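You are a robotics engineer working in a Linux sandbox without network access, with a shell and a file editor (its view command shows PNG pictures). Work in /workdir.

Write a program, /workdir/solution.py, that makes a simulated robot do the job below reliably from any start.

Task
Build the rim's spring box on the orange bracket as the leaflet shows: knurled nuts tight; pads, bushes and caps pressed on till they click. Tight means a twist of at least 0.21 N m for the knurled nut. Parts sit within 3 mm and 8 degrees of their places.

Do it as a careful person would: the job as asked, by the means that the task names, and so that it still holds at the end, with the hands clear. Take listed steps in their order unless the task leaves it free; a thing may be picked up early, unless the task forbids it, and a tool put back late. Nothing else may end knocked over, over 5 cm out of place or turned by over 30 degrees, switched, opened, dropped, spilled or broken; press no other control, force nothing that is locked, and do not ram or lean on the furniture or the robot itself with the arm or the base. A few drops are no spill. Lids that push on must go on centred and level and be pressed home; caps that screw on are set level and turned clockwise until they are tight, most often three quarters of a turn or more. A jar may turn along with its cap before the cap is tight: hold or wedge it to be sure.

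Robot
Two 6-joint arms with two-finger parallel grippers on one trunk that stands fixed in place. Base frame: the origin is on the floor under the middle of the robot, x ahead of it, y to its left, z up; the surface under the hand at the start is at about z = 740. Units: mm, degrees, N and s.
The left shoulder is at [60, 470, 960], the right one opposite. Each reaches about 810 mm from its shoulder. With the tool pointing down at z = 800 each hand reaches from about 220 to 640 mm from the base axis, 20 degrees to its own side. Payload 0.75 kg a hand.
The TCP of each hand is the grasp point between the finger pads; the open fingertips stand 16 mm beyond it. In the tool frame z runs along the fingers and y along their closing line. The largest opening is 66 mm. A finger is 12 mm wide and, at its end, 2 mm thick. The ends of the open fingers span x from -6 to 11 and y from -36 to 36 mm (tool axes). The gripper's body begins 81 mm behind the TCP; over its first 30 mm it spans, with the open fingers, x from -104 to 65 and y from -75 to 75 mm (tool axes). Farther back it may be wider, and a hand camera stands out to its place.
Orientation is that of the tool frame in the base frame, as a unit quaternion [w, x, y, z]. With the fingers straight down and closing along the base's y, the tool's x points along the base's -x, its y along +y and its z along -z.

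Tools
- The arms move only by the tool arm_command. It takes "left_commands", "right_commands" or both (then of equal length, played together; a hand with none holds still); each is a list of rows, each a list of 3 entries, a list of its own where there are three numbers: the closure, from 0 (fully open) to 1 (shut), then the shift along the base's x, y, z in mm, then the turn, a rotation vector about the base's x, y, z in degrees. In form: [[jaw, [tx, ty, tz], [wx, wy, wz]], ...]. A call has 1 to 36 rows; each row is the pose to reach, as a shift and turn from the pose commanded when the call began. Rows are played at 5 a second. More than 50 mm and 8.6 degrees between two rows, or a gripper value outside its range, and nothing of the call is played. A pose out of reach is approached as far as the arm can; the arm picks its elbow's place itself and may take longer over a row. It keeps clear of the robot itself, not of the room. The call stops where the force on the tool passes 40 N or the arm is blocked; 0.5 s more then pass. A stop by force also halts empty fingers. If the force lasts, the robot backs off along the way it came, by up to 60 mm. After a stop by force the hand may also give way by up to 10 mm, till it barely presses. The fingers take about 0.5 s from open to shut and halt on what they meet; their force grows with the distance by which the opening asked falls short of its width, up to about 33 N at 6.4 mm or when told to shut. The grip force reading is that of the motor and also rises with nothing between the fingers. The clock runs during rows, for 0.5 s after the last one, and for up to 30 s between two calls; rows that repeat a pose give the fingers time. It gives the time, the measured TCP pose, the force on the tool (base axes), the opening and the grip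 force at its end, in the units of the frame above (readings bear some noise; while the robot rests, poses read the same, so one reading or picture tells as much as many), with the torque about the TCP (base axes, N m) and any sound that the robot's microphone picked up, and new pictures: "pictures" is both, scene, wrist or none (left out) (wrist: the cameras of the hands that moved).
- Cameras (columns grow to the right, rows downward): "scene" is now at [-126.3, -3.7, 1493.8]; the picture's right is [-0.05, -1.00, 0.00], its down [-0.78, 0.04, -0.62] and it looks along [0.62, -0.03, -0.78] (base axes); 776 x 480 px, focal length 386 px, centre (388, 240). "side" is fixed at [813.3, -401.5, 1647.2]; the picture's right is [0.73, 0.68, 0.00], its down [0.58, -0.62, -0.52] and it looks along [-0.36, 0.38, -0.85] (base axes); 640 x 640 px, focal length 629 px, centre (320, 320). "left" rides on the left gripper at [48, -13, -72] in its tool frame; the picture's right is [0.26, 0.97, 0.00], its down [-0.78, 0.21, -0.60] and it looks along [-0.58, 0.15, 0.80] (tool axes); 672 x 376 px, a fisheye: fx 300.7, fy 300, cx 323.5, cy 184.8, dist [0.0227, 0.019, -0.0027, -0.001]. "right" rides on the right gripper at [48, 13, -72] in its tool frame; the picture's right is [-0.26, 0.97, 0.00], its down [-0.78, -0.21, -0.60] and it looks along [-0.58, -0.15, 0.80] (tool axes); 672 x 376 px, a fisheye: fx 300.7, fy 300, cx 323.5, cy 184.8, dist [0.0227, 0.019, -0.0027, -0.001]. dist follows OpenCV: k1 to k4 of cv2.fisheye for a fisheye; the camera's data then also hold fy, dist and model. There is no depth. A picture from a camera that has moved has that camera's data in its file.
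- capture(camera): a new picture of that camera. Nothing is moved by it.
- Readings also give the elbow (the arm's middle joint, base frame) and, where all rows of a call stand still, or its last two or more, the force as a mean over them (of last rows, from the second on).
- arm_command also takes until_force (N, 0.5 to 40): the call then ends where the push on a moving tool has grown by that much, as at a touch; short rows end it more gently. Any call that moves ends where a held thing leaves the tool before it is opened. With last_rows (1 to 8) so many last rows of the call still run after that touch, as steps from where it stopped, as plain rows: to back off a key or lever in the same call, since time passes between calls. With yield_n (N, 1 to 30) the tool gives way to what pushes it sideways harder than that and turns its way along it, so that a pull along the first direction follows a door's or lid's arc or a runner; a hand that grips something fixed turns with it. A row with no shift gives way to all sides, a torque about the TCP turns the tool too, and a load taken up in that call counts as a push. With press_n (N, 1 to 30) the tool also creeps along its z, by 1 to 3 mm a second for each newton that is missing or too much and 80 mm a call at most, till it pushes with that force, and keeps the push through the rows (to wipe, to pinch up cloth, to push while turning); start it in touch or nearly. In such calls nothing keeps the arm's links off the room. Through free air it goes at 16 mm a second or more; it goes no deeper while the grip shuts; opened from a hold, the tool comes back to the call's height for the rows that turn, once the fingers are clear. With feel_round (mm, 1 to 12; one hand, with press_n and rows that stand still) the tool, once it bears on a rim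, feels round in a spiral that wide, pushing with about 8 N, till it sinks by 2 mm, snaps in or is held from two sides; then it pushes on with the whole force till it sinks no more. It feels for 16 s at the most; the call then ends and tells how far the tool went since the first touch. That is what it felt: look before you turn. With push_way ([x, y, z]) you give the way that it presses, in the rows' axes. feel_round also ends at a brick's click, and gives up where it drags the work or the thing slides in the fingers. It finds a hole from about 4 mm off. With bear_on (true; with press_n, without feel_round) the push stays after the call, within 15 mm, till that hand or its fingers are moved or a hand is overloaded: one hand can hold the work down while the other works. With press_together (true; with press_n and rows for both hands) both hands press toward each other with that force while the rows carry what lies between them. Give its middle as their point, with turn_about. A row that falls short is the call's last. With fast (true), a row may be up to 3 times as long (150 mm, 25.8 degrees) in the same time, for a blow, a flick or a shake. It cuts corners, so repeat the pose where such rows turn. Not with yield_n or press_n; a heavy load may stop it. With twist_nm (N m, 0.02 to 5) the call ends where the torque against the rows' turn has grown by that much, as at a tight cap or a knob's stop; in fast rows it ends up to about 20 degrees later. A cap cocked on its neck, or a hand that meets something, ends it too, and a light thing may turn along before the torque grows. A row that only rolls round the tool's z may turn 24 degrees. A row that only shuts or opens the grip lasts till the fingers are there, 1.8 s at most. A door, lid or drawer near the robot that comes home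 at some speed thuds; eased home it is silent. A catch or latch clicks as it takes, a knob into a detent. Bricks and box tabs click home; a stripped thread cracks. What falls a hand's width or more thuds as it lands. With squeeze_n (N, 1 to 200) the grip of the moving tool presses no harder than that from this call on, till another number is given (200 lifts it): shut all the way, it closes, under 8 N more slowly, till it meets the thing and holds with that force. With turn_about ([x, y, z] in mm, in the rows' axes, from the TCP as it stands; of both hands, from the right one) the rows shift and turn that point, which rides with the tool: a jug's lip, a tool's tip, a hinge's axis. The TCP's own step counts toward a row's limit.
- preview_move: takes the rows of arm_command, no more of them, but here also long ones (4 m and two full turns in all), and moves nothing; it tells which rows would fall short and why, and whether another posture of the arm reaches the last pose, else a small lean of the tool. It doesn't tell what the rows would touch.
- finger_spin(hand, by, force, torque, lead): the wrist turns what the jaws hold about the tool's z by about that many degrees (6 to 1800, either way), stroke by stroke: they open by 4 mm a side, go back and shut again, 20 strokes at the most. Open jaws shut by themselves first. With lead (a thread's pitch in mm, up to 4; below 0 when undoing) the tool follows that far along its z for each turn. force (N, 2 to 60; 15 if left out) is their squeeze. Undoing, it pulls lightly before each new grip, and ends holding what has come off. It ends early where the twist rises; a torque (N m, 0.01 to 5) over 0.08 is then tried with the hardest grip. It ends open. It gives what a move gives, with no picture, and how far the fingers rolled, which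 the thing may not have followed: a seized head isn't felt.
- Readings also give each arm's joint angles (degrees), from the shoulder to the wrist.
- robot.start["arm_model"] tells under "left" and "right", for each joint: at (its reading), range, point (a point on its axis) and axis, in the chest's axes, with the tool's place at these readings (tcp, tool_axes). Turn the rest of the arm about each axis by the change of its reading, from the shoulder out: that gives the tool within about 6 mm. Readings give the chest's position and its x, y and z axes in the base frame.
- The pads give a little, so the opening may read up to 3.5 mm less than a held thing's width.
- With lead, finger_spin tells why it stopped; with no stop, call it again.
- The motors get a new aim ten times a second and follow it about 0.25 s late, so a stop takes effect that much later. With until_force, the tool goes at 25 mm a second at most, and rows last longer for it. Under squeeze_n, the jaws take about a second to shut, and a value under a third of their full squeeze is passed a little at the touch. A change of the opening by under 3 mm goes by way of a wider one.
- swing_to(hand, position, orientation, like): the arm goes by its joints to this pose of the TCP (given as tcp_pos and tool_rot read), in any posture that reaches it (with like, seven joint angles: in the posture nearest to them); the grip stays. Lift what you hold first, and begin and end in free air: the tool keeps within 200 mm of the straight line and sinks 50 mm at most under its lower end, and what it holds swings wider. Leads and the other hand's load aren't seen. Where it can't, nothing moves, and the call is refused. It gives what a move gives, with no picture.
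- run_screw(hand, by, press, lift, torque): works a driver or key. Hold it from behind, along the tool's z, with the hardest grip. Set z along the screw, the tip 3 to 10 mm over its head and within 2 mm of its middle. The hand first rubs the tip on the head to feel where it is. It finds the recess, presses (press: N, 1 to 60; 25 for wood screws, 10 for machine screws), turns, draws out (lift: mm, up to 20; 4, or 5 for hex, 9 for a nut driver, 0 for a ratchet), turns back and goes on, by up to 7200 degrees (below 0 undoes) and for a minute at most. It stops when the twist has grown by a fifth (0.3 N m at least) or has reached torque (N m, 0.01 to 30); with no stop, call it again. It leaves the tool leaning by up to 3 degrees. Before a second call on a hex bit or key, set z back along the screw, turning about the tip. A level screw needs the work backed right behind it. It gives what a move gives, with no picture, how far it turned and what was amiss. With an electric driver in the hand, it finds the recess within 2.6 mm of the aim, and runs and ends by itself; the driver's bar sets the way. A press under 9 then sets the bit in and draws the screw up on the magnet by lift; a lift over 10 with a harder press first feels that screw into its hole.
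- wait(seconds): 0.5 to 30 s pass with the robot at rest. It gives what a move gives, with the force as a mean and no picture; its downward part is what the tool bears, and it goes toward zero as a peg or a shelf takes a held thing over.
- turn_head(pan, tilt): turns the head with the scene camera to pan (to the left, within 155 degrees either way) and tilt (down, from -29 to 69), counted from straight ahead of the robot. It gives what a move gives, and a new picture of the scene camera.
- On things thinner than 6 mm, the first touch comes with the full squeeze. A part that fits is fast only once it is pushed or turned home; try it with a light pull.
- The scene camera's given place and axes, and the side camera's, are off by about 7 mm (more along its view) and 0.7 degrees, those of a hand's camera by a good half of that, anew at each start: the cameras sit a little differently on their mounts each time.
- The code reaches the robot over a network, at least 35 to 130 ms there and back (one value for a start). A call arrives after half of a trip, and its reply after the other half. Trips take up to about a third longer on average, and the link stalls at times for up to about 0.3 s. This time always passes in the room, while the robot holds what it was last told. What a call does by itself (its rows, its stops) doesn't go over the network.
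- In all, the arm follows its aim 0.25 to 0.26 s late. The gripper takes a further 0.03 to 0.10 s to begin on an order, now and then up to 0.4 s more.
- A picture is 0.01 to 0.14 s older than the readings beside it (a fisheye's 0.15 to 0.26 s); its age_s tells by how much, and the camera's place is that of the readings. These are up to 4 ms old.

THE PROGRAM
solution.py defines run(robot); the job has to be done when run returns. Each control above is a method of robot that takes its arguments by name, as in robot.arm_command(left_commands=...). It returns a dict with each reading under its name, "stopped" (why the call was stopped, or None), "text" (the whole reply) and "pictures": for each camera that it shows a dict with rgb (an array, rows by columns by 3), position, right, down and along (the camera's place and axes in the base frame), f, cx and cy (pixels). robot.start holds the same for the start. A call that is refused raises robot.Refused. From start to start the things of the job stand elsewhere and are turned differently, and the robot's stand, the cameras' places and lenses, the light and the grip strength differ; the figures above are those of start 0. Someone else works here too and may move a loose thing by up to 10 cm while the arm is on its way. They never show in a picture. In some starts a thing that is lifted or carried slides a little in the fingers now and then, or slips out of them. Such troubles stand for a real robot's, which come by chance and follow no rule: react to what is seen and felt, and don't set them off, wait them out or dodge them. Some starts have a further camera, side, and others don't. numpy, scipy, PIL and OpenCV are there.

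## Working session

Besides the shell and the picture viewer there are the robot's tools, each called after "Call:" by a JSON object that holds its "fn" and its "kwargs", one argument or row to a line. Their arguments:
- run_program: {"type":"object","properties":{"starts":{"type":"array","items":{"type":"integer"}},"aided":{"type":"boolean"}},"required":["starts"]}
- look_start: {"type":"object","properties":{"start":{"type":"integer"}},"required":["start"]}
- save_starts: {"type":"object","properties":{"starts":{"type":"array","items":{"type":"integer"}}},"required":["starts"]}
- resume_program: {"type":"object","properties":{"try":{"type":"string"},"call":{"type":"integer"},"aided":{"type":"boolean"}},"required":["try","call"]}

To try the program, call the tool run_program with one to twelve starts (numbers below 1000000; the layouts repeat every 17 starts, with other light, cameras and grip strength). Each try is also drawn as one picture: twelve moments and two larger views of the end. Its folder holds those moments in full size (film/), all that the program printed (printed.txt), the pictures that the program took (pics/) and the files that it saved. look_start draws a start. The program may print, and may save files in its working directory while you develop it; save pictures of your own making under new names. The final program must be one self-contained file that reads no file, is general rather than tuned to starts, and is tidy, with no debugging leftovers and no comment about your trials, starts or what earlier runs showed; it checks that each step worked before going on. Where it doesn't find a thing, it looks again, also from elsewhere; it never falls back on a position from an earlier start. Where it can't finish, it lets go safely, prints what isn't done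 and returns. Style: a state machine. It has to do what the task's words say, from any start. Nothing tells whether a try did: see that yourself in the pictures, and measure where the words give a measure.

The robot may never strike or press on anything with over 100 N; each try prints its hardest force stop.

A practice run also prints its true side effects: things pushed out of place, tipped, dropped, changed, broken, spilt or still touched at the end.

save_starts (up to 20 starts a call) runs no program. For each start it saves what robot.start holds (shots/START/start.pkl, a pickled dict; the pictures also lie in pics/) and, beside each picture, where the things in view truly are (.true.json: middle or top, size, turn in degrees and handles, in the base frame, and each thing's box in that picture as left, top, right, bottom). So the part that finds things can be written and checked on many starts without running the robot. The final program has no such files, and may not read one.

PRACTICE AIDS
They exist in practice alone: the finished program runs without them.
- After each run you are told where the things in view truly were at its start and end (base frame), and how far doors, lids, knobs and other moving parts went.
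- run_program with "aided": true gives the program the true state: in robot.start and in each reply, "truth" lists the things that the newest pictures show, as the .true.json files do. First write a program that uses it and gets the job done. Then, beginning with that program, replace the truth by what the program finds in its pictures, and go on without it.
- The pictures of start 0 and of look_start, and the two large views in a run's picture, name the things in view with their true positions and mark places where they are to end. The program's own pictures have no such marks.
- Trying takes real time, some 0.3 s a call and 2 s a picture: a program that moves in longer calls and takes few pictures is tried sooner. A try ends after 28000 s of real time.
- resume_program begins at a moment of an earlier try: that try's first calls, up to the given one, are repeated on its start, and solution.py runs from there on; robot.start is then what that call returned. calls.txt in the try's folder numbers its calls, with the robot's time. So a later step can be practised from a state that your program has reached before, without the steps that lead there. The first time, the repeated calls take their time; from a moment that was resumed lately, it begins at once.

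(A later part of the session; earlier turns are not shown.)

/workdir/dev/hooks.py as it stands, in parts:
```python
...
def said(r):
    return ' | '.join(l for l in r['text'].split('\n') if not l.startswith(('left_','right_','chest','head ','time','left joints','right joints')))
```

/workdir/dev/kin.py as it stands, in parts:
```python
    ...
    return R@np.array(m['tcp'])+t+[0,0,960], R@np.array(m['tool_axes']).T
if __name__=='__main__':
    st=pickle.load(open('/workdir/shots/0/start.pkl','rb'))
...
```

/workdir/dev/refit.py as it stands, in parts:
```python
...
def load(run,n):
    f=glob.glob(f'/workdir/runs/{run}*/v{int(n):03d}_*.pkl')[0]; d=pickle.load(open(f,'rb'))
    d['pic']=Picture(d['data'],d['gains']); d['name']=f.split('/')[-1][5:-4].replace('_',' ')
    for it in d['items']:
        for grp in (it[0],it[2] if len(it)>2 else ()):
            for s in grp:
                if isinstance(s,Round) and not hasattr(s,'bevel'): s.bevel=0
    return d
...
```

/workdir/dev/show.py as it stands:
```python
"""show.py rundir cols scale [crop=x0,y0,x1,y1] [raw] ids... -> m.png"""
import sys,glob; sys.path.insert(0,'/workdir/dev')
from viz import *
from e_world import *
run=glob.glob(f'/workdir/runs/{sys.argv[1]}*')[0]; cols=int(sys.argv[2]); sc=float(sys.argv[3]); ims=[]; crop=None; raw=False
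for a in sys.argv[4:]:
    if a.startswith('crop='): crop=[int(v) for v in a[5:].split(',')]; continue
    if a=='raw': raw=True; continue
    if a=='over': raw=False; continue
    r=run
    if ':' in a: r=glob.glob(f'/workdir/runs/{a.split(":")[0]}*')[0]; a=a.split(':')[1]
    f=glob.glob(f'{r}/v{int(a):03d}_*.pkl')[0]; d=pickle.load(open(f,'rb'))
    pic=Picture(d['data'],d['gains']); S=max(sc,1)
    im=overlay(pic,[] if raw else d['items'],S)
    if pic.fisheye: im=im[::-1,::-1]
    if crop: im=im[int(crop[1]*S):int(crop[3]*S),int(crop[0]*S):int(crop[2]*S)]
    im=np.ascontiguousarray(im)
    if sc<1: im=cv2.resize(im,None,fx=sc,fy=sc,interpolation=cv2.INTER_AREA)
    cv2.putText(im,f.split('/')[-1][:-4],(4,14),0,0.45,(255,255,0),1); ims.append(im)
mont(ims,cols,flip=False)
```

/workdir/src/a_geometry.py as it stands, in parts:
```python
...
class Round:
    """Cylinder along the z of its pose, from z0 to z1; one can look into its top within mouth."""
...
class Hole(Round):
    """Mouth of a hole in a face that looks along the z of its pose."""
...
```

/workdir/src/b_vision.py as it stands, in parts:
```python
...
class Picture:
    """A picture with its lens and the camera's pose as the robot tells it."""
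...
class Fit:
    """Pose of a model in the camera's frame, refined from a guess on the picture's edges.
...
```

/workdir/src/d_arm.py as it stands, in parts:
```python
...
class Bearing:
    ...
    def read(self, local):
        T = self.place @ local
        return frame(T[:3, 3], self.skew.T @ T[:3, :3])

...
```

```bash
cd /workdir; for s in 0 1 2 3 4 5 6 7; do echo "== $s"; grep -E "TROUBLE|SAID|Trace" runs/037_start$s/log.txt | cut -c1-200; python3 - <<E
import re
last={}
for l in open('runs/037_start$s/log.txt'):
    m=re.search(r'EV (\d+) (.*?) (\d+) (\w+) \[(.*?)\] (.*)',l)
    if m:
        v=[float(x) for x in m[5].split()]; p=last.get(m[1],[0,0,0])
        if max(abs(a-b) for a,b in zip(v,p))>2.5: print('   slide',l.strip())
        last[m[1]]=v
E
done
```

```text
== 0
   slide [  75.2 #41] EV 2 keeper 200 lift [-1.7 -0.1  4.3] 26.4
== 1
[ 115.3 #63] SAID stopped in row 6 (right hand): the held thing left the tool; the commanded pose is now the measured one
[ 115.3 #63] EV TROUBLE 3 nut 30 up the right arm was stopped: stopped in row 6 (right hand): the held thing left the tool; the commanded pose is now the measured one
   slide [ 290.4 #168] EV 8 bush 200 up [-0.1 -0.   3.4] 22.2
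== 2
[ 149.8 #80] SAID stops so far: 1, the hardest at 41 N | stopped in row 7 (right hand): the force on the tool passed its limit at 41 N (the readings are from after the stop); the commanded pose is now
[ 149.8 #80] EV TROUBLE 4 nut 200 pick the right arm was stopped: stopped in row 7 (right hand): the force on the tool passed its limit at 41 N (the readings are from after the stop); the commanded po
[ 151.9 #82] SAID stops so far: 1, the hardest at 41 N
[ 156.2 #83] SAID stops so far: 1, the hardest at 41 N
[ 158.4 #85] SAID stops so far: 1, the hardest at 41 N
[ 160.5 #86] SAID stops so far: 1, the hardest at 41 N
[ 162.9 #87] SAID stops so far: 1, the hardest at 41 N
[ 164.7 #88] SAID stops so far: 1, the hardest at 41 N
[ 167.5 #90] SAID stops so far: 1, the hardest at 41 N
[ 169.4 #92] SAID stops so far: 1, the hardest at 41 N
[ 172.6 #94] SAID stops so far: 1, the hardest at 41 N
[ 178.3 #96] SAID stops so far: 1, the hardest at 41 N
[ 181.9 #98] SAID stops so far: 1, the hardest at 41 N
[ 184.3 #100] SAID stops so far: 1, the hardest at 41 N
[ 185.9 #101] SAID stops so far: 1, the hardest at 41 N
[ 187.1 #102] SAID stops so far: 1, the hardest at 41 N
[ 188.4 #103] SAID stops so far: 1, the hardest at 41 N
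[ 190.4 #104] SAID stops so far: 1, the hardest at 41 N
[ 194.2 #105] SAID stops so far: 1, the hardest at 41 N
[ 196.6 #107] SAID stops so far: 1, the hardest at 41 N
[ 198.8 #108] SAID stops so far: 1, the hardest at 41 N
[ 200.9 #109] SAID stops so far: 1, the hardest at 41 N
[ 202.7 #110] SAID stops so far: 1, the hardest at 41 N
[ 205.5 #112] SAID stops so far: 1, the hardest at 41 N
[ 207.5 #114] SAID stops so far: 1, the hardest at 41 N
[ 210.9 #116] SAID stops so far: 1, the hardest at 41 N
[ 216.8 #118] SAID stops so far: 1, the hardest at 41 N
[ 220.7 #120] SAID stops so far: 1, the hardest at 41 N
[ 223.3 #122] SAID stops so far: 1, the hardest at 41 N
[ 224.4 #123] SAID stops so far: 1, the hardest at 41 N
[ 226.0 #124] SAID stops so far: 1, the hardest at 41 N
[ 227.2 #125] SAID stops so far: 1, the hardest at 41 N
[ 228.6 #126] SAID stops so far: 1, the hardest at 41 N
[ 230.5 #127] SAID stops so far: 1, the hardest at 41 N
[ 233.9 #128] SAID stops so far: 1, the hardest at 41 N
[ 238.4 #129] SAID stops so far: 1, the hardest at 41 N
[ 243.2 #131] SAID stops so far: 1, the hardest at 41 N
[ 245.5 #133] SAID stops so far: 1, the hardest at 41 N
[ 247.8 #134] SAID stops so far: 1, the hardest at 41 N
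[ 250.1 #135] SAID stops so far: 1, the hardest at 41 N
[ 252.1 #136] SAID stops so far: 1, the hardest at 41 N
[ 254.8 #138] SAID stops so far: 1, the hardest at 41 N
[ 256.8 #140] SAID stops so far: 1, the hardest at 41 N
[ 259.7 #142] SAID stops so far: 1, the hardest at 41 N
[ 266.0 #144] SAID stops so far: 1, the hardest at 41 N
[ 269.8 #146] SAID stops so far: 1, the hardest at 41 N
[ 272.2 #148] SAID stops so far: 1, the hardest at 41 N
[ 274.4 #149] SAID stops so far: 1, the hardest at 41 N
[ 275.9 #150] SAID stops so far: 1, the hardest at 41 N
[ 277.1 #151] SAID stops so far: 1, the hardest at 41 N
[ 278.3 #152] SAID stops so far: 1, the hardest at 41 N
[ 280.3 #153] SAID stops so far: 1, the hardest at 41 N
[ 283.8 #154] SAID stops so far: 1, the hardest at 41 N
[ 285.9 #156] SAID stops so far: 1, the hardest at 41 N
[ 288.1 #157] SAID stops so far: 1, the hardest at 41 N
[ 289.3 #158] SAID stops so far: 1, the hardest at 41 N
[ 291.7 #159] SAID stops so far: 1, the hardest at 41 N
[ 292.8 #160] SAID stops so far: 1, the hardest at 41 N
[ 294.6 #161] SAID stops so far: 1, the hardest at 41 N
[ 297.2 #163] SAID stops so far: 1, the hardest at 41 N
[ 299.1 #165] SAID stops so far: 1, the hardest at 41 N
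[ 302.6 #167] SAID stops so far: 1, the hardest at 41 N
[ 308.8 #169] SAID stops so far: 1, the hardest at 41 N
[ 313.1 #171] SAID stops so far: 1, the hardest at 41 N
[ 315.5 #173] SAID stops so far: 1, the hardest at 41 N
[ 317.1 #174] SAID stops so far: 1, the hardest at 41 N
[ 318.3 #175] SAID stops so far: 1, the hardest at 41 N
[ 319.6 #176] SAID stops so far: 1, the hardest at 41 N
[ 321.6 #177] SAID stops so far: 1, the hardest at 41 N
[ 325.5 #178] SAID stops so far: 1, the hardest at 41 N
[ 327.5 #180] SAID stops so far: 1, the hardest at 41 N
[ 329.7 #181] SAID stops so far: 1, the hardest at 41 N
[ 330.9 #182] SAID stops so far: 1, the hardest at 41 N
[ 332.7 #183] SAID stops so far: 1, the hardest at 41 N
[ 335.5 #185] SAID stops so far: 1, the hardest at 41 N
[ 337.4 #187] SAID stops so far: 1, the hardest at 41 N
[ 341.2 #189] SAID stops so far: 1, the hardest at 41 N
[ 346.9 #191] SAID stops so far: 1, the hardest at 41 N
[ 351.1 #193] SAID stops so far: 1, the hardest at 41 N
[ 353.4 #195] SAID stops so far: 1, the hardest at 41 N
[ 354.9 #196] SAID stops so far: 1, the hardest at 41 N
[ 356.1 #197] SAID stops so far: 1, the hardest at 41 N
[ 357.5 #198] SAID stops so far: 1, the hardest at 41 N
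[ 359.5 #199] SAID stops so far: 1, the hardest at 41 N
[ 363.2 #200] SAID stops so far: 1, the hardest at 41 N
[ 365.2 #202] SAID stops so far: 1, the hardest at 41 N
[ 367.6 #203] SAID stops so far: 1, the hardest at 41 N
[ 370.0 #204] SAID stops so far: 1, the hardest at 41 N
[ 372.4 #205] SAID stops so far: 1, the hardest at 41 N
[ 374.8 #206] SAID stops so far: 1, the hardest at 41 N
[ 376.0 #207] SAID stops so far: 1, the hardest at 41 N
[ 377.2 #208] SAID stops so far: 1, the hardest at 41 N
[ 378.9 #209] SAID stops so far: 1, the hardest at 41 N
[ 381.7 #211] SAID stops so far: 1, the hardest at 41 N
[ 383.6 #213] SAID stops so far: 1, the hardest at 41 N
[ 387.5 #215] SAID stops so far: 1, the hardest at 41 N
[ 393.2 #217] SAID stops so far: 1, the hardest at 41 N
[ 397.8 #219] SAID stops so far: 1, the hardest at 41 N
[ 400.2 #221] SAID stops so far: 1, the hardest at 41 N
[ 401.8 #222] SAID stops so far: 1, the hardest at 41 N
[ 402.9 #223] SAID stops so far: 1, the hardest at 41 N
[ 404.3 #224] SAID stops so far: 1, the hardest at 41 N
[ 406.3 #225] SAID stops so far: 1, the hardest at 41 N
[ 410.8 #226] SAID stops so far: 1, the hardest at 41 N
[ 412.7 #228] SAID stops so far: 1, the hardest at 41 N
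[ 414.9 #229] SAID stops so far: 1, the hardest at 41 N
[ 417.3 #230] SAID stops so far: 1, the hardest at 41 N
[ 419.1 #231] SAID stops so far: 1, the hardest at 41 N
[ 421.8 #233] SAID stops so far: 1, the hardest at 41 N
[ 423.7 #235] SAID stops so far: 1, the hardest at 41 N
[ 426.9 #237] SAID stops so far: 1, the hardest at 41 N
[ 432.6 #239] SAID stops so far: 1, the hardest at 41 N
[ 436.4 #241] SAID stops so far: 1, the hardest at 41 N
[ 438.6 #243] SAID stops so far: 1, the hardest at 41 N
[ 439.8 #244] SAID stops so far: 1, the hardest at 41 N
[ 441.4 #245] SAID stops so far: 1, the hardest at 41 N
[ 442.6 #246] SAID stops so far: 1, the hardest at 41 N
[ 444.2 #247] SAID stops so far: 1, the hardest at 41 N
[ 446.2 #248] SAID stops so far: 1, the hardest at 41 N
[ 449.9 #249] SAID stops so far: 1, the hardest at 41 N
[ 452.1 #251] SAID stops so far: 1, the hardest at 41 N
[ 454.3 #252] SAID stops so far: 1, the hardest at 41 N
[ 456.7 #253] SAID stops so far: 1, the hardest at 41 N
[ 458.5 #254] SAID stops so far: 1, the hardest at 41 N
[ 461.2 #256] SAID stops so far: 1, the hardest at 41 N
[ 463.1 #258] SAID stops so far: 1, the hardest at 41 N
[ 466.7 #260] SAID stops so far: 1, the hardest at 41 N
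[ 472.4 #262] SAID stops so far: 1, the hardest at 41 N
[ 476.4 #264] SAID stops so far: 1, the hardest at 41 N
[ 479.0 #266] SAID stops so far: 1, the hardest at 41 N
[ 480.5 #267] SAID stops so far: 1, the hardest at 41 N
[ 481.7 #268] SAID stops so far: 1, the hardest at 41 N
[ 483.1 #269] SAID stops so far: 1, the hardest at 41 N
[ 485.1 #270] SAID stops so far: 1, the hardest at 41 N
[ 489.8 #271] SAID stops so far: 1, the hardest at 41 N
   slide [  70.8 #39] EV 2 keeper 200 lift [-2.3  0.1  3.8] 26.2
== 3
[ 110.3 #59] EV TROUBLE 3 nut 30 pick the nut is not where it was
[ 208.1 #112] SAID stops so far: 1, the hardest at 40 N | stopped in row 8 (right hand): the force on the tool passed its limit at 40 N (the readings are from after the stop); the commanded pose is no
[ 208.1 #112] EV TROUBLE 6 thread cap 200 pick the right arm was stopped: stopped in row 8 (right hand): the force on the tool passed its limit at 40 N (the readings are from after the stop); the comm
[ 210.2 #114] SAID stops so far: 1, the hardest at 40 N
[ 213.7 #115] SAID stops so far: 1, the hardest at 40 N
[ 218.6 #116] SAID stops so far: 1, the hardest at 40 N
[ 223.1 #118] SAID stops so far: 1, the hardest at 40 N
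[ 225.3 #120] SAID stops so far: 1, the hardest at 40 N
[ 227.7 #121] SAID stops so far: 1, the hardest at 40 N
[ 230.1 #122] SAID stops so far: 1, the hardest at 40 N
[ 231.3 #123] SAID stops so far: 1, the hardest at 40 N
[ 233.5 #124] SAID stops so far: 1, the hardest at 40 N
[ 236.2 #126] SAID stops so far: 1, the hardest at 40 N
[ 238.2 #128] SAID stops so far: 1, the hardest at 40 N
[ 240.8 #130] SAID stops so far: 1, the hardest at 40 N
[ 246.5 #132] SAID stops so far: 1, the hardest at 40 N
[ 249.7 #134] SAID stops so far: 1, the hardest at 40 N
[ 252.1 #136] SAID stops so far: 1, the hardest at 40 N
[ 253.3 #137] SAID stops so far: 1, the hardest at 40 N
[ 254.9 #138] SAID stops so far: 1, the hardest at 40 N
[ 256.1 #139] SAID stops so far: 1, the hardest at 40 N
[ 257.5 #140] SAID stops so far: 1, the hardest at 40 N
[ 259.5 #141] SAID stops so far: 1, the hardest at 40 N
[ 263.8 #142] SAID stops so far: 1, the hardest at 40 N
[ 266.0 #144] SAID stops so far: 1, the hardest at 40 N
[ 268.2 #145] SAID stops so far: 1, the hardest at 40 N
[ 270.0 #146] SAID stops so far: 1, the hardest at 40 N
[ 272.7 #148] SAID stops so far: 1, the hardest at 40 N
[ 274.7 #150] SAID stops so far: 1, the hardest at 40 N
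[ 277.8 #152] SAID stops so far: 1, the hardest at 40 N
[ 284.1 #154] SAID stops so far: 1, the hardest at 40 N
[ 288.1 #156] SAID stops so far: 1, the hardest at 40 N
[ 290.7 #158] SAID stops so far: 1, the hardest at 40 N
[ 292.3 #159] SAID stops so far: 1, the hardest at 40 N
[ 293.6 #160] SAID stops so far: 1, the hardest at 40 N
[ 295.0 #161] SAID stops so far: 1, the hardest at 40 N
[ 296.9 #162] SAID stops so far: 1, the hardest at 40 N
[ 300.8 #163] SAID stops so far: 1, the hardest at 40 N
[ 302.9 #165] SAID stops so far: 1, the hardest at 40 N
[ 305.1 #166] SAID stops so far: 1, the hardest at 40 N
[ 306.8 #167] SAID stops so far: 1, the hardest at 40 N
[ 309.5 #169] SAID stops so far: 1, the hardest at 40 N
[ 311.4 #171] SAID stops so far: 1, the hardest at 40 N
[ 314.8 #173] SAID stops so far: 1, the hardest at 40 N
[ 320.6 #175] SAID stops so far: 1, the hardest at 40 N
[ 324.4 #177] SAID stops so far: 1, the hardest at 40 N
[ 326.8 #179] SAID stops so far: 1, the hardest at 40 N
[ 328.4 #180] SAID stops so far: 1, the hardest at 40 N
[ 329.6 #181] SAID stops so far: 1, the hardest at 40 N
[ 331.1 #182] SAID stops so far: 1, the hardest at 40 N
[ 333.1 #183] SAID stops so far: 1, the hardest at 40 N
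[ 336.9 #184] SAID stops so far: 1, the hardest at 40 N
[ 339.2 #186] SAID stops so far: 1, the hardest at 40 N
[ 341.4 #187] SAID stops so far: 1, the hardest at 40 N
[ 342.6 #188] SAID stops so far: 1, the hardest at 40 N
[ 344.4 #189] SAID stops so far: 1, the hardest at 40 N
[ 347.2 #191] SAID stops so far: 1, the hardest at 40 N
[ 349.2 #193] SAID stops so far: 1, the hardest at 40 N
[ 352.8 #195] SAID stops so far: 1, the hardest at 40 N
[ 358.6 #197] SAID stops so far: 1, the hardest at 40 N
[ 362.8 #199] SAID stops so far: 1, the hardest at 40 N
[ 365.2 #201] SAID stops so far: 1, the hardest at 40 N
[ 366.8 #202] SAID stops so far: 1, the hardest at 40 N
[ 367.9 #203] SAID stops so far: 1, the hardest at 40 N
[ 369.3 #204] SAID stops so far: 1, the hardest at 40 N
[ 371.3 #205] SAID stops so far: 1, the hardest at 40 N
[ 376.4 #206] SAID stops so far: 1, the hardest at 40 N
[ 378.5 #208] SAID stops so far: 1, the hardest at 40 N
[ 380.7 #209] SAID stops so far: 1, the hardest at 40 N
[ 383.1 #210] SAID stops so far: 1, the hardest at 40 N
[ 384.3 #211] SAID stops so far: 1, the hardest at 40 N
[ 385.4 #212] SAID stops so far: 1, the hardest at 40 N
[ 387.3 #213] SAID stops so far: 1, the hardest at 40 N
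[ 390.0 #215] SAID stops so far: 1, the hardest at 40 N
[ 392.1 #217] SAID stops so far: 1, the hardest at 40 N
[ 395.1 #219] SAID stops so far: 1, the hardest at 40 N
[ 400.9 #221] SAID stops so far: 1, the hardest at 40 N
[ 404.5 #223] SAID stops so far: 1, the hardest at 40 N
[ 406.6 #225] SAID stops so far: 1, the hardest at 40 N
[ 408.2 #226] SAID stops so far: 1, the hardest at 40 N
[ 409.4 #227] SAID stops so far: 1, the hardest at 40 N
[ 411.0 #228] SAID stops so far: 1, the hardest at 40 N
[ 413.0 #229] SAID stops so far: 1, the hardest at 40 N
[ 416.8 #230] SAID stops so far: 1, the hardest at 40 N
[ 418.8 #232] SAID stops so far: 1, the hardest at 40 N
[ 421.1 #233] SAID stops so far: 1, the hardest at 40 N
[ 422.2 #234] SAID stops so far: 1, the hardest at 40 N
[ 423.4 #235] SAID stops so far: 1, the hardest at 40 N
[ 425.2 #236] SAID stops so far: 1, the hardest at 40 N
[ 427.9 #238] SAID stops so far: 1, the hardest at 40 N
[ 429.9 #240] SAID stops so far: 1, the hardest at 40 N
[ 433.3 #242] SAID stops so far: 1, the hardest at 40 N
[ 439.1 #244] SAID stops so far: 1, the hardest at 40 N
[ 442.8 #246] SAID stops so far: 1, the hardest at 40 N
[ 445.2 #248] SAID stops so far: 1, the hardest at 40 N
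[ 446.8 #249] SAID stops so far: 1, the hardest at 40 N
[ 448.0 #250] SAID stops so far: 1, the hardest at 40 N
[ 449.4 #251] SAID stops so far: 1, the hardest at 40 N
[ 451.4 #252] SAID stops so far: 1, the hardest at 40 N
[ 456.0 #253] SAID stops so far: 1, the hardest at 40 N
   slide [  33.4 #19] EV 1 keeper 30 lift [-0.7  0.   2.8] 26.7
   slide [  78.1 #43] EV 2 keeper 200 lift [-1.5 -0.1  5.2] 26.8
   slide [ 134.1 #72] EV 4 nut 200 lift [-2.7 -0.   2.8] 26.8
== 4
[ 108.2 #55] EV TROUBLE 3 nut 30 pick the nut is not where it was
[ 193.5 #103] EV TROUBLE 6 thread cap 200 pick the right tray is not where it was
   slide [  75.5 #40] EV 2 keeper 200 lift [-1.4 -0.1  5. ] 26.7
   slide [ 125.8 #65] EV 4 nut 200 lift [-3.2 -0.   2.9] 26.7
== 5
[ 124.9 #66] SAID stopped in row 9 (right hand): the held thing left the tool; the commanded pose is now the measured one
[ 124.9 #66] EV TROUBLE 3 nut 30 lift the right arm was stopped: stopped in row 9 (right hand): the held thing left the tool; the commanded pose is now the measured one
[ 130.3 #70] EV TROUBLE 4 nut 200 pick the nut is not where it was
[ 434.3 #247] SAID stopped in row 8 (left hand): the held thing left the tool; the commanded pose is now the measured one
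[ 434.3 #247] EV TROUBLE 12 cup 200 across the left arm was stopped: stopped in row 8 (left hand): the held thing left the tool; the commanded pose is now the measured one
   slide [  37.3 #21] EV 1 keeper 30 lift [-2.2 -0.   2.7] 26.8
== 6
   slide [  75.1 #40] EV 2 keeper 200 lift [-1.6 -0.1  5.2] 26.4
== 7
   slide [  77.4 #41] EV 2 keeper 200 lift [-1.4 -0.1  5.3] 26.2
```

```bash
cd /workdir
python3 - <<'E'
s=open('dev/hooks.py').read()
s=s.replace("'right joints')","'right joints','stops so far')")
open('dev/hooks.py','w').write(s)
E
grep -E "#(7[7-9]|80)\]" runs/037_start2/log.txt | grep -v "stops so far" | cut -c1-200; grep -E "#(109|11[0-2])\]" runs/037_start3/log.txt | grep -v "stops so far"| cut -c1-200;  grep -E "#(3[6-9]|4[01])\].*(part|in hand|off)" runs/037_start6/log.txt | cut -c1-200; grep -E "#(10[0-3])\]" runs/037_start4/log.txt | cut -c1-200;  grep -E "#(6[7-9]|70)\]" runs/037_start5/log.txt | cut -c1-200
```

```text
[ 143.6 #77]       play 6 cmd [23.  31.4 98.3 -1.9 50.5  4.8] q [22.6 30.1 99.5 -1.  51.2  3.6] sag [ 0.3  0.8 -1.5 -0.9 -0.1  0.8] 435 [-2.5, -0.7, 1.5]
[ 145.8 #78]       play 8 cmd [ 23.1  34.5 100.5  -2.6  46.3   5.7] q [ 22.5  31.8 100.9  -1.   47.7   3. ] sag [ 0.4  0.4 -0.7 -1.1 -0.4  1.4] 429 [-6.4, -3.6, 29.0]
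[ 145.8 #78]     settle [ 0.4 -0.1  9.1] 0.4 9.1 tilt 1.0
[ 147.8 #79]       play 7 cmd [ 23.2  35.4 100.4  -2.8  45.8   6.5] q [ 22.6  32.  100.6  -1.3  47.4   4.4] sag [ 0.5  1.3 -0.8 -1.3 -0.9  2.2] 431 [-5.9, -4.6, 36.4]
[ 147.8 #79]     settle [3.  0.5 9.1] 3.1 9.1 tilt 0.9
[ 149.8 #80]       play 7 cmd [ 23.3  36.3 100.4  -2.8  45.5   6.4] q [ 22.5  31.9 100.7  -1.   47.1   3.2] sag [ 0.6  2.1 -0.8 -1.3 -1.2  2.1] 430 [0.4, -0.6, 6.6]
[ 149.8 #80] EV TROUBLE 4 nut 200 pick the right arm was stopped: stopped in row 7 (right hand): the force on the tool passed its limit at 41 N (the readings are from after the stop); the commanded po
[ 201.4 #109]       play 6 cmd [ 32.6  21.2 116.5   0.1  42.   -3.1] q [ 32.6  20.2 117.4   1.   42.4  -3.6] sag [ 0.4  0.5 -0.6 -1.1 -0.5  0.9] 364 [-3.0, -0.6, 1.4]
[ 203.6 #110]       play 8 cmd [ 32.4  25.  118.3   0.2  37.7  -3.6] q [ 32.2  22.9 118.2   1.4  39.2  -4.3] sag [ 0.1  0.1 -0.3 -1.1 -0.2  0.6] 360 [-7.1, -3.1, 25.7]
[ 203.6 #110]     settle [-0.8 -0.7  6.6] 1.1 6.6 tilt 0.2
[ 205.8 #111]       play 8 cmd [ 32.7  25.7 118.2   0.   37.   -3.4] q [ 32.1  22.9 118.2   1.1  38.5  -4.5] sag [ 0.2  0.8 -0.4 -1.3 -0.9  0.8] 361 [-6.9, -4.6, 36.9]
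[ 205.8 #111]     settle [ 2.1 -0.4  6.4] 2.1 6.4 tilt 0.6
[ 208.1 #112]       play 8 cmd [ 32.8  26.5 118.1   0.   36.7  -3. ] q [ 32.2  22.9 118.1   1.   38.7  -3.8] sag [ 0.4  1.6 -0.5 -1.3 -1.2  1.1] 361 [-0.7, 0.0, 6.8]
[ 208.1 #112] EV TROUBLE 6 thread cap 200 pick the right arm was stopped: stopped in row 8 (right hand): the force on the tool passed its limit at 40 N (the readings are from after the stop); the comm
[  72.2 #37]   off [-1.5 -0.4  0.7]
[  72.2 #38]   off [-2.  -0.4  1.1]
[  72.2 #38]   part keeper [-0.4 -0.  -0.   0.  -0.   0. ] share 0.38 35 v018_keeper
[  72.2 #38]   part keeper [-0.2 -0.  -0.   0.  -0.   0. ] share 0.37 34 v019_keeper
[  72.2 #38]   in hand keeper [-0.4 -0.  -0.   0.  -0.   0. ] 0.38
[  75.1 #40]   part keeper [-0.3  0.   2.8 -0.   1.3 -0. ] share 0.59 51 v020_keeper
[  75.1 #40]   part keeper [-0.3  0.   2.8 -0.   1.4 -0. ] share 0.59 51 v021_keeper
[  75.1 #40]   part keeper [-1.8 -0.1 -0.8  0.  -0.1  0. ] share 0.7 57 v022_keeper
[  75.1 #40]   part keeper [-4.  -0.  -2.5  0.  -0.6  0. ] share 0.48 42 v023_keeper
[  75.1 #40]   part keeper [-6.9 -0.  -1.3 -0.   0.1  0. ] share 0.25 22 v024_keeper
[  75.1 #40]   part keeper [-4.7  0.  -0.6 -0.   0.  -0. ] share 0.32 29 v025_keeper
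[  75.1 #40]   part keeper [-6.5 -0.  -1.1 -0.   0.   0. ] share 0.24 24 v026_keeper
[  75.1 #40]   in hand keeper [-1.6 -0.1  5.2  0.  -0.1  0. ] 0.7
[ 187.6 #100]       play 3 cmd [31.4 35.1 94.9 -2.7 50.   2.8] q [31.  35.3 95.2 -1.5 50.5  1.8] sag [ 0.4 -0.2 -0.3 -1.2 -0.6  1. ] 450 [2.5, 2.0, -2.1]
[ 189.6 #101]       play 7 cmd [31.4 30.6 93.8 -2.4 54.3  2.5] q [31.1 31.2 94.6 -1.3 54.6  1.8] sag [ 0.4 -0.2 -0.3 -1.2 -0.6  1. ] 452 [0.4, -0.7, -3.8]
[ 189.6 #101] hold thread cap tool [0. 0. 0.] [0, 2, 4]
[ 193.5 #102]       play 13 cmd [24.9 32.1 94.4 -2.9 53.7  2.4] q [24.7 31.  95.  -1.7 54.   1.5] sag [ 0.4  0.3 -0.3 -1.3 -0.5  0.8] 451 [1.5, 0.7, 2.1]
[ 193.5 #103] sight failed right tray 0.4427966101694915 209 v076_lost_right_tray
[ 193.5 #103] EV TROUBLE 6 thread cap 200 pick the right tray is not where it was
[ 127.0 #68]       play 7 cmd [24.3 34.9 79.  -3.2 65.4 -0.8] q [24.3 36.7 79.  -3.1 65.3 -0.6] sag [ 0.4 -0.2 -1.1 -1.1  0.1  1. ] 503 [0.8, 0.8, -4.4]
[ 127.0 #68] hold nut tool [ 0.  0. 42.] [2]
[ 130.3 #69]       play 13 cmd [20.2 32.5 93.2 -3.5 57.1  0.1] q [20.2 31.9 92.9 -3.6 57.4  0.1] sag [ 0.4 -0.8  0.5 -0.2 -0.2 -0.1] 458 [0.5, 0.1, 2.5]
[ 130.3 #70]   sight right tray [-1.  -0.9 -0.1 -0.3  0.1 -0. ] share 0.64 277 spread [0.13, 0.17, 0.23, 0.29, 0.25, 0.17] v079_right_tray
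[ 130.3 #70]   part nut [-3.2  1.4 -0.  -0.  -0.   0. ] share 0.0 0 v080_nut
[ 130.3 #70] EV TROUBLE 4 nut 200 pick the nut is not where it was
```

```bash
cd /workdir; ls runs/037_start2 | grep -B3 trouble | tr '\n' ' '; ls runs/037_start3 | grep -B3 trouble | tr '\n' ' '; ls runs/037_start5 | grep -B1 trouble | tr '\n' ' '; python3 dev/show.py 037_start6 4 1.4 crop=160,110,520,376 18 20 22 raw 22 over 037_start4:76 037_start5:80
```

```text
v063_nut.pkl v064_right_tray.pkl v065_nut.pkl v066_trouble.pkl v078_keeper.pkl v079_right_tray.pkl v080_nut.pkl v081_trouble.pkl -- v100_thread_cap.pkl v101_right_tray.pkl v102_thread_cap.pkl v103_trouble.pkl v077_nut.pkl v078_trouble.pkl -- v080_nut.pkl v081_trouble.pkl -- v151_cup.pkl v152_trouble.pkl 
```

View /workdir/m.png

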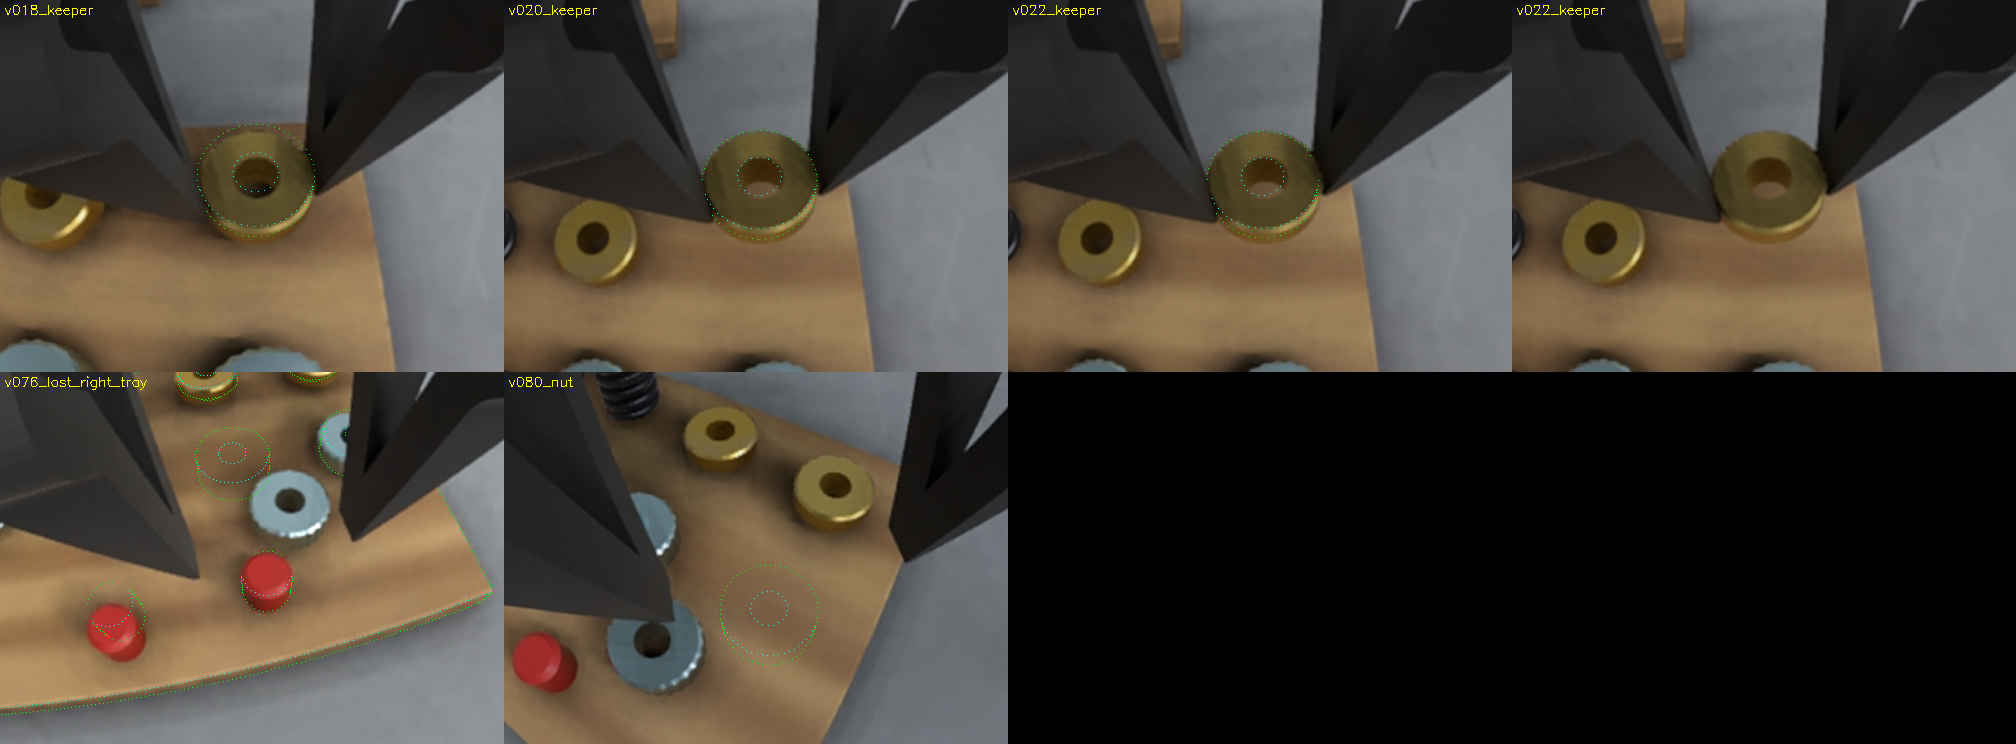

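```bash
cd /workdir; ls runs/037_start6 | sed -n '/v013/,/v019/p' | tr '\n' ' '; grep -E "#(3[0-8])\].*(sight|part)" runs/037_start6/log.txt | cut -c1-200; python3 dev/show.py 037_start6 3 1 15 16 17 037_start2:65 037_start2:66 037_start3:103
```

```text
v013_keeper.pkl v014_keeper.pkl v015_right_tray.pkl v016_keeper.pkl v017_right_tray.pkl v018_keeper.pkl v019_keeper.pkl [  62.3 #32]   sight right tray [-0.6 -0.9  0.3 -0.4  0.2 -0.1] share 0.76 217 spread [0.18, 0.17, 0.35, 0.29, 0.37, 0.13] v015_right_tray
[  62.3 #32]   part keeper [ 0.4  0.  -0.  -0.   0.   0. ] share 0.64 65 v016_keeper
[  72.2 #38]   sight right tray [ 0.5  0.2 -0.2  0.1  0.1 -0.1] share 0.68 100 spread [0.16, 0.16, 0.31, 0.26, 0.24, 0.15] v017_right_tray
[  72.2 #38]   part keeper [-0.4 -0.  -0.   0.  -0.   0. ] share 0.38 35 v018_keeper
[  72.2 #38]   part keeper [-0.2 -0.  -0.   0.  -0.   0. ] share 0.37 34 v019_keeper
```

View /workdir/m.png

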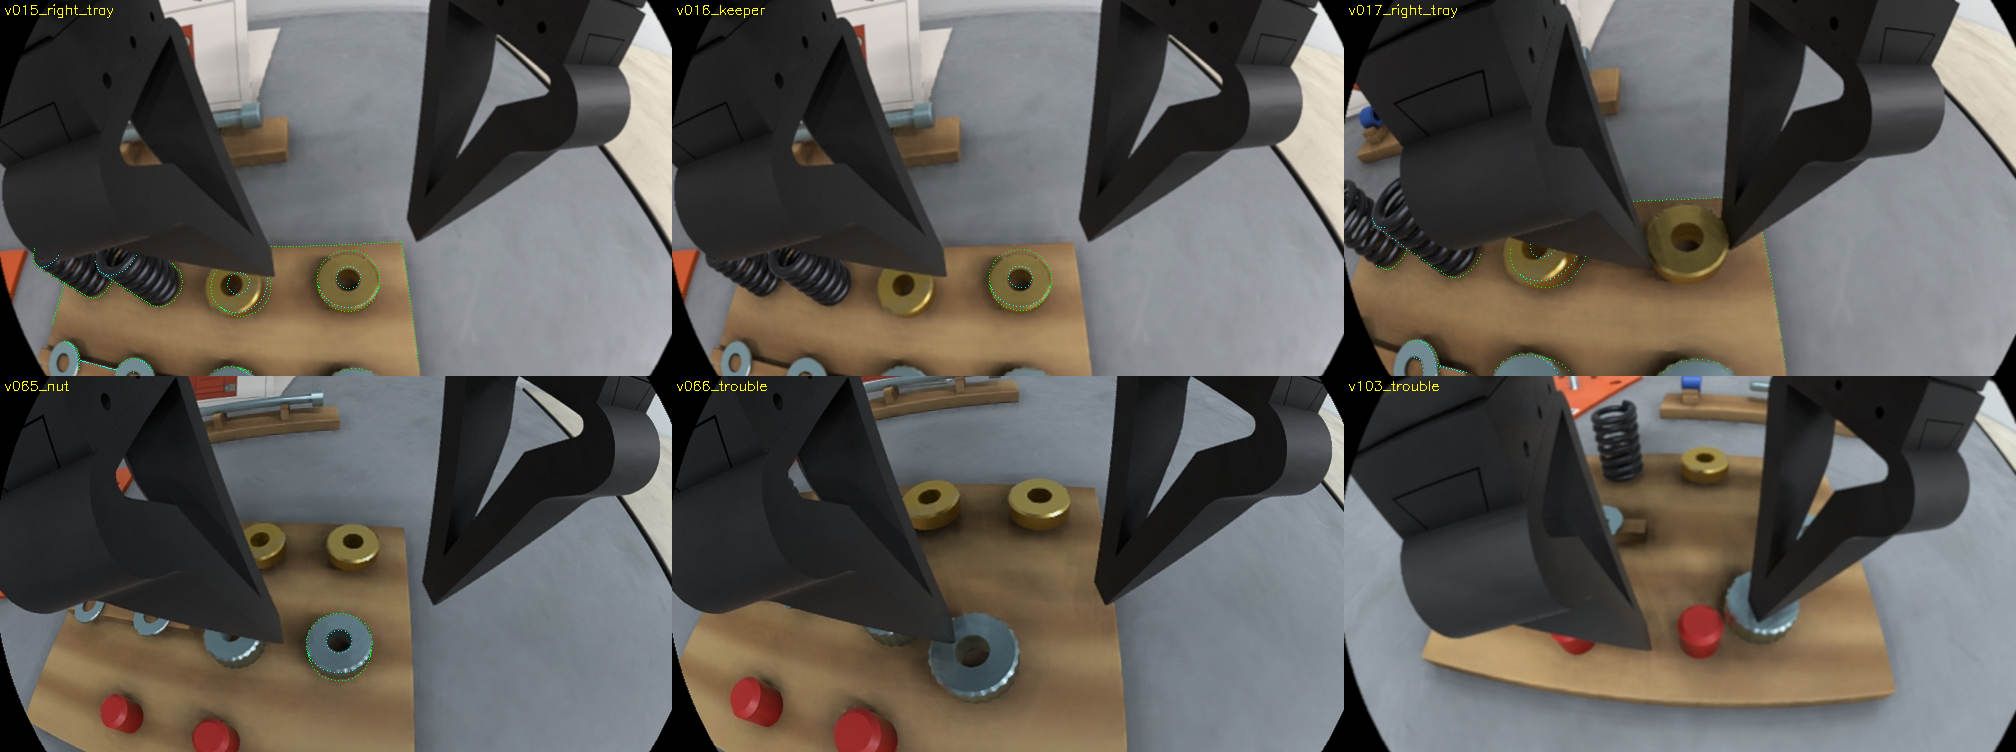

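```bash
cd /workdir; cat > dev/t_bias.py <<'E'
"""free fit of parts seen on their trays: bias along the axis per kind"""
import sys,glob,os; sys.path.insert(0,'/workdir/dev')
from viz import *
from e_world import *
import collections
os.chdir('/tmp')
res=collections.defaultdict(list)
names=sys.argv[2].split(',')
for run in sorted(glob.glob(f'/workdir/runs/{sys.argv[1]}*')):
    fs=sorted(glob.glob(run+'/v*.pkl'))
    for a,f in zip(fs,fs[1:]):
        name=f.split('/')[-1][5:-4].replace('_',' ')
        if name not in names or not ('tray' in a or 'rack' in a): continue
        da=pickle.load(open(a,'rb'))
        if 'gap' not in da or da['gap']<KINDS[name].width+10: continue
        d=pickle.load(open(f,'rb')); pic=Picture(d['data'],d['gains'])
        solids=KINDS[name].solids
        g=d['items'][0][1]@inv(d['pivot'])
        fit=Fit(pic,solids,g,(5,5,8,.1,.1,.1),d['items'][0][2],reaches=(4,3,3,3),step=1.0)
        res[name].append(np.r_[(inv(g)@fit.pose)[2,3],fit.share])
for k,v in res.items():
    v=np.array(v); print(k,len(v),'dz',v[:,0].round(1),'mean',v[:,0].mean().round(2),'share',v[:,1].mean().round(2),v[:,1].min().round(2))
E
python3 dev/t_bias.py 037 "keeper,nut,thread cap,cup,pad,bush"; python3 dev/show.py 037_start6 3 4 crop=290,225,400,335 raw 16 over 16 raw 037_start3:3 037_start0:3 037_start7:3 037_start1:3
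```

```text
keeper 16 dz [-6.3 -5.7 -6.3 -7.9 -5.9 -7.5 -8.9 -4.1 -2.2 -6.7 -5.7 -3.4 -7.1 -6.9 -7.4 -8.2] mean -6.26 share 0.78 0.69
nut 16 dz [-1.9 -1.6 -2.4 -1.8 -1.7 -1.7  0.4 -2.7  0.  -2.7 -1.8 -0.1 -2.7 -2.1 -2.  -2. ] mean -1.68 share 0.81 0.0
thread cap 15 dz [-0.8 -0.7 -1.  -0.6 -0.2 -1.1 -0.8 -2.1 -1.3 -0.9 -1.7 -0.9 -1.1 -0.3 -1.5] mean -1.0 share 0.87 0.81
bush 16 dz [-1.1 -0.7 -1.2 -1.  -0.1 -0.1 -0.9 -0.4 -1.1 -0.  -1.3 -0.7 -1.1 -1.1 -1.5 -0.8] mean -0.83 share 0.97 0.92
pad 16 dz [-1.  -1.2 -0.2 -1.6 -1.3 -0.9 -2.  -2.1 -1.5  0.  -1.5 -1.3 -1.2 -2.  -0.1 -0.5] mean -1.14 share 0.9 0.79
cup 16 dz [ 0.4  0.1  0.3 -0.1 -0.2 -0.4  0.4  0.4  0.5  0.3  0.3  0.2  0.1 -0.1  0.3  0.1] mean 0.17 share 0.96 0.92
```

View /workdir/m.png

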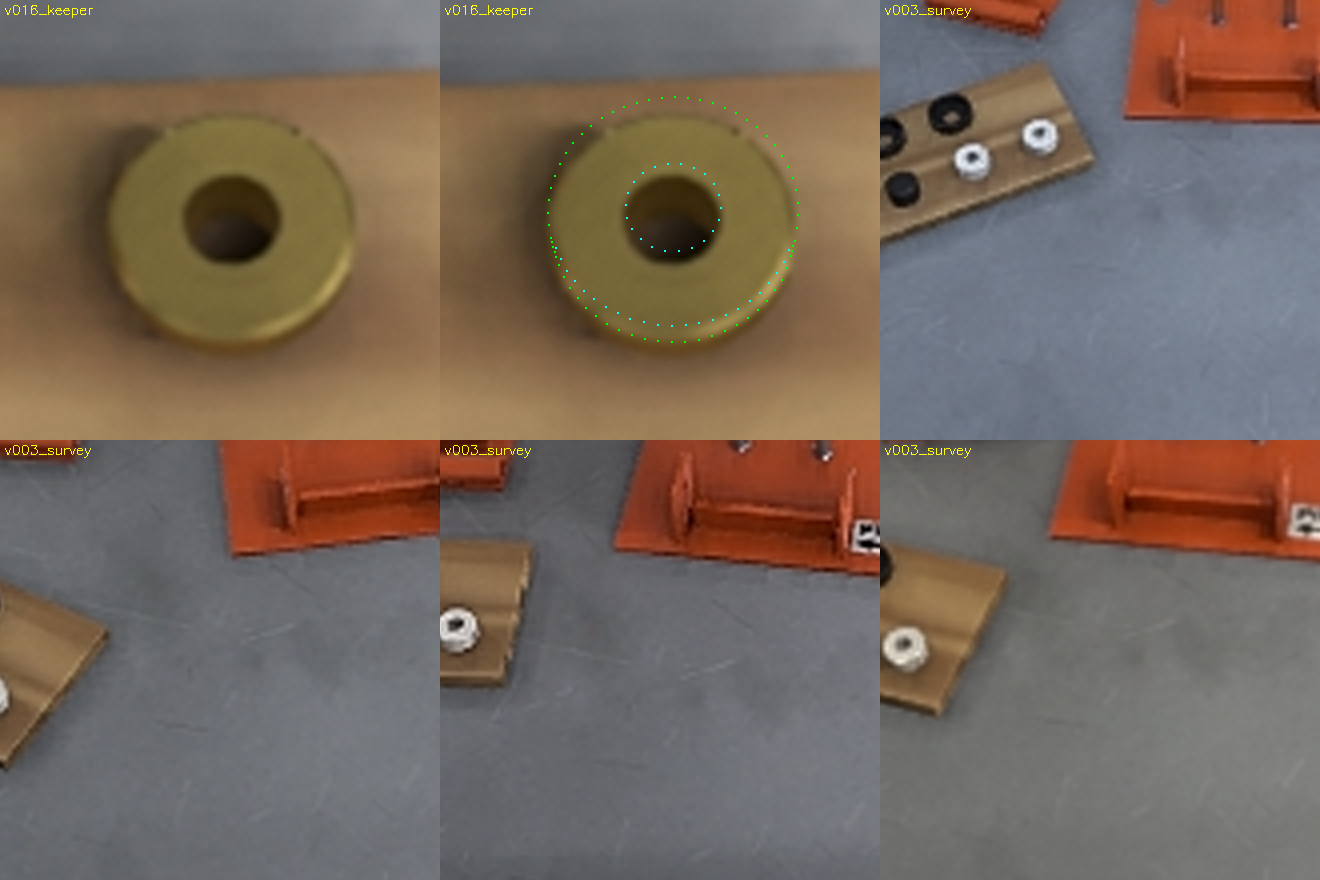

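```bash
cd /workdir; cat > dev/t_bias.py <<'E'
"""free fit of parts seen on their trays: bias along the axis per model variant"""
import sys,glob,os; sys.path.insert(0,'/workdir/dev')
from viz import *
from e_world import *
os.chdir('/tmp')
def cases(pat,name):
    out=[]
    for run in sorted(glob.glob(f'/workdir/runs/{pat}*')):
        fs=sorted(glob.glob(run+'/v*.pkl'))
        for a,f in zip(fs,fs[1:]):
            if f.split('/')[-1][5:-4].replace('_',' ')!=name or not ('tray' in a or 'rack' in a): continue
            da=pickle.load(open(a,'rb'))
            if 'gap' not in da or da['gap']<KINDS[name].width+10: continue
            d=pickle.load(open(f,'rb')); out.append((Picture(d['data'],d['gains']),d['items'][0][1]@inv(d['pivot']),d['items'][0][2]))
    return out
def test(tag,cs,solids):
    r=[]
    for pic,g,hid in cs:
        fit=Fit(pic,solids,g,(5,5,8,.1,.1,.1),hid,reaches=(6,4,3,3),step=1.0)
        if fit.share>.3: r.append(np.r_[(inv(g)@fit.pose)[2,3],fit.share])
    r=np.array(r); print(tag,len(r),'dz %.2f sd %.2f share %.2f min %.2f'%(r[:,0].mean(),r[:,0].std(),r[:,1].mean(),r[:,1].min()))
if __name__=='__main__':
    cs=cases('037','keeper')
    for r in (14,13.7,13.4):
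        for b in (1,2,3):
            for h in (5.3,): test(f'keeper {r} {b} {h}',cs,[Round('brass',8,0,5),Round('brass',r,5,13,bevel=b),Hole('brass',h,13)])
    test('keeper face',cs,[Round('brass',8,0,5),Round('brass',13.8,5,11,bevel=1),Round('brass',13,11,13),Hole('brass',5.3,13)])
    cs=cases('037','nut')
    for r in (14,13.8):
        for b in (0.8,1.6):
            for h in (5.0,5.3): test(f'nut {r} {b} {h}',cs,[Round('steel',r,0,12,bevel=b),Hole('steel',h,12)])
E
python3 dev/t_bias.py;  python3 dev/show.py 037_start2 3 4 crop=290,215,400,325 raw 65 over 65 raw 63
```

```text
keeper 14 1 5.3 16 dz -6.85 sd 1.52 share 0.80 min 0.70
keeper 14 2 5.3 16 dz -6.14 sd 1.55 share 0.83 min 0.68
keeper 14 3 5.3 16 dz -3.47 sd 1.44 share 0.77 min 0.56
keeper 13.7 1 5.3 16 dz -5.29 sd 1.78 share 0.80 min 0.72
keeper 13.7 2 5.3 16 dz -4.17 sd 1.32 share 0.83 min 0.66
keeper 13.7 3 5.3 16 dz -2.30 sd 1.37 share 0.77 min 0.58
keeper 13.4 1 5.3 16 dz -3.10 sd 1.76 share 0.79 min 0.68
keeper 13.4 2 5.3 16 dz -2.11 sd 1.04 share 0.81 min 0.62
keeper 13.4 3 5.3 16 dz -1.04 sd 1.20 share 0.78 min 0.53
keeper face 16 dz -3.17 sd 1.94 share 0.73 min 0.57
nut 14 0.8 5.0 13 dz -2.16 sd 0.37 share 0.95 min 0.80
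nut 14 0.8 5.3 13 dz -2.19 sd 0.37 share 0.96 min 0.78
nut 14 1.6 5.0 13 dz -2.78 sd 0.63 share 0.92 min 0.82
nut 14 1.6 5.3 13 dz -2.81 sd 0.53 share 0.95 min 0.85
nut 13.8 0.8 5.0 13 dz -0.91 sd 0.41 share 0.91 min 0.86
nut 13.8 0.8 5.3 13 dz -1.02 sd 0.43 share 0.92 min 0.86
nut 13.8 1.6 5.0 13 dz -1.76 sd 0.70 share 0.81 min 0.66
nut 13.8 1.6 5.3 13 dz -1.78 sd 0.61 share 0.80 min 0.65
```

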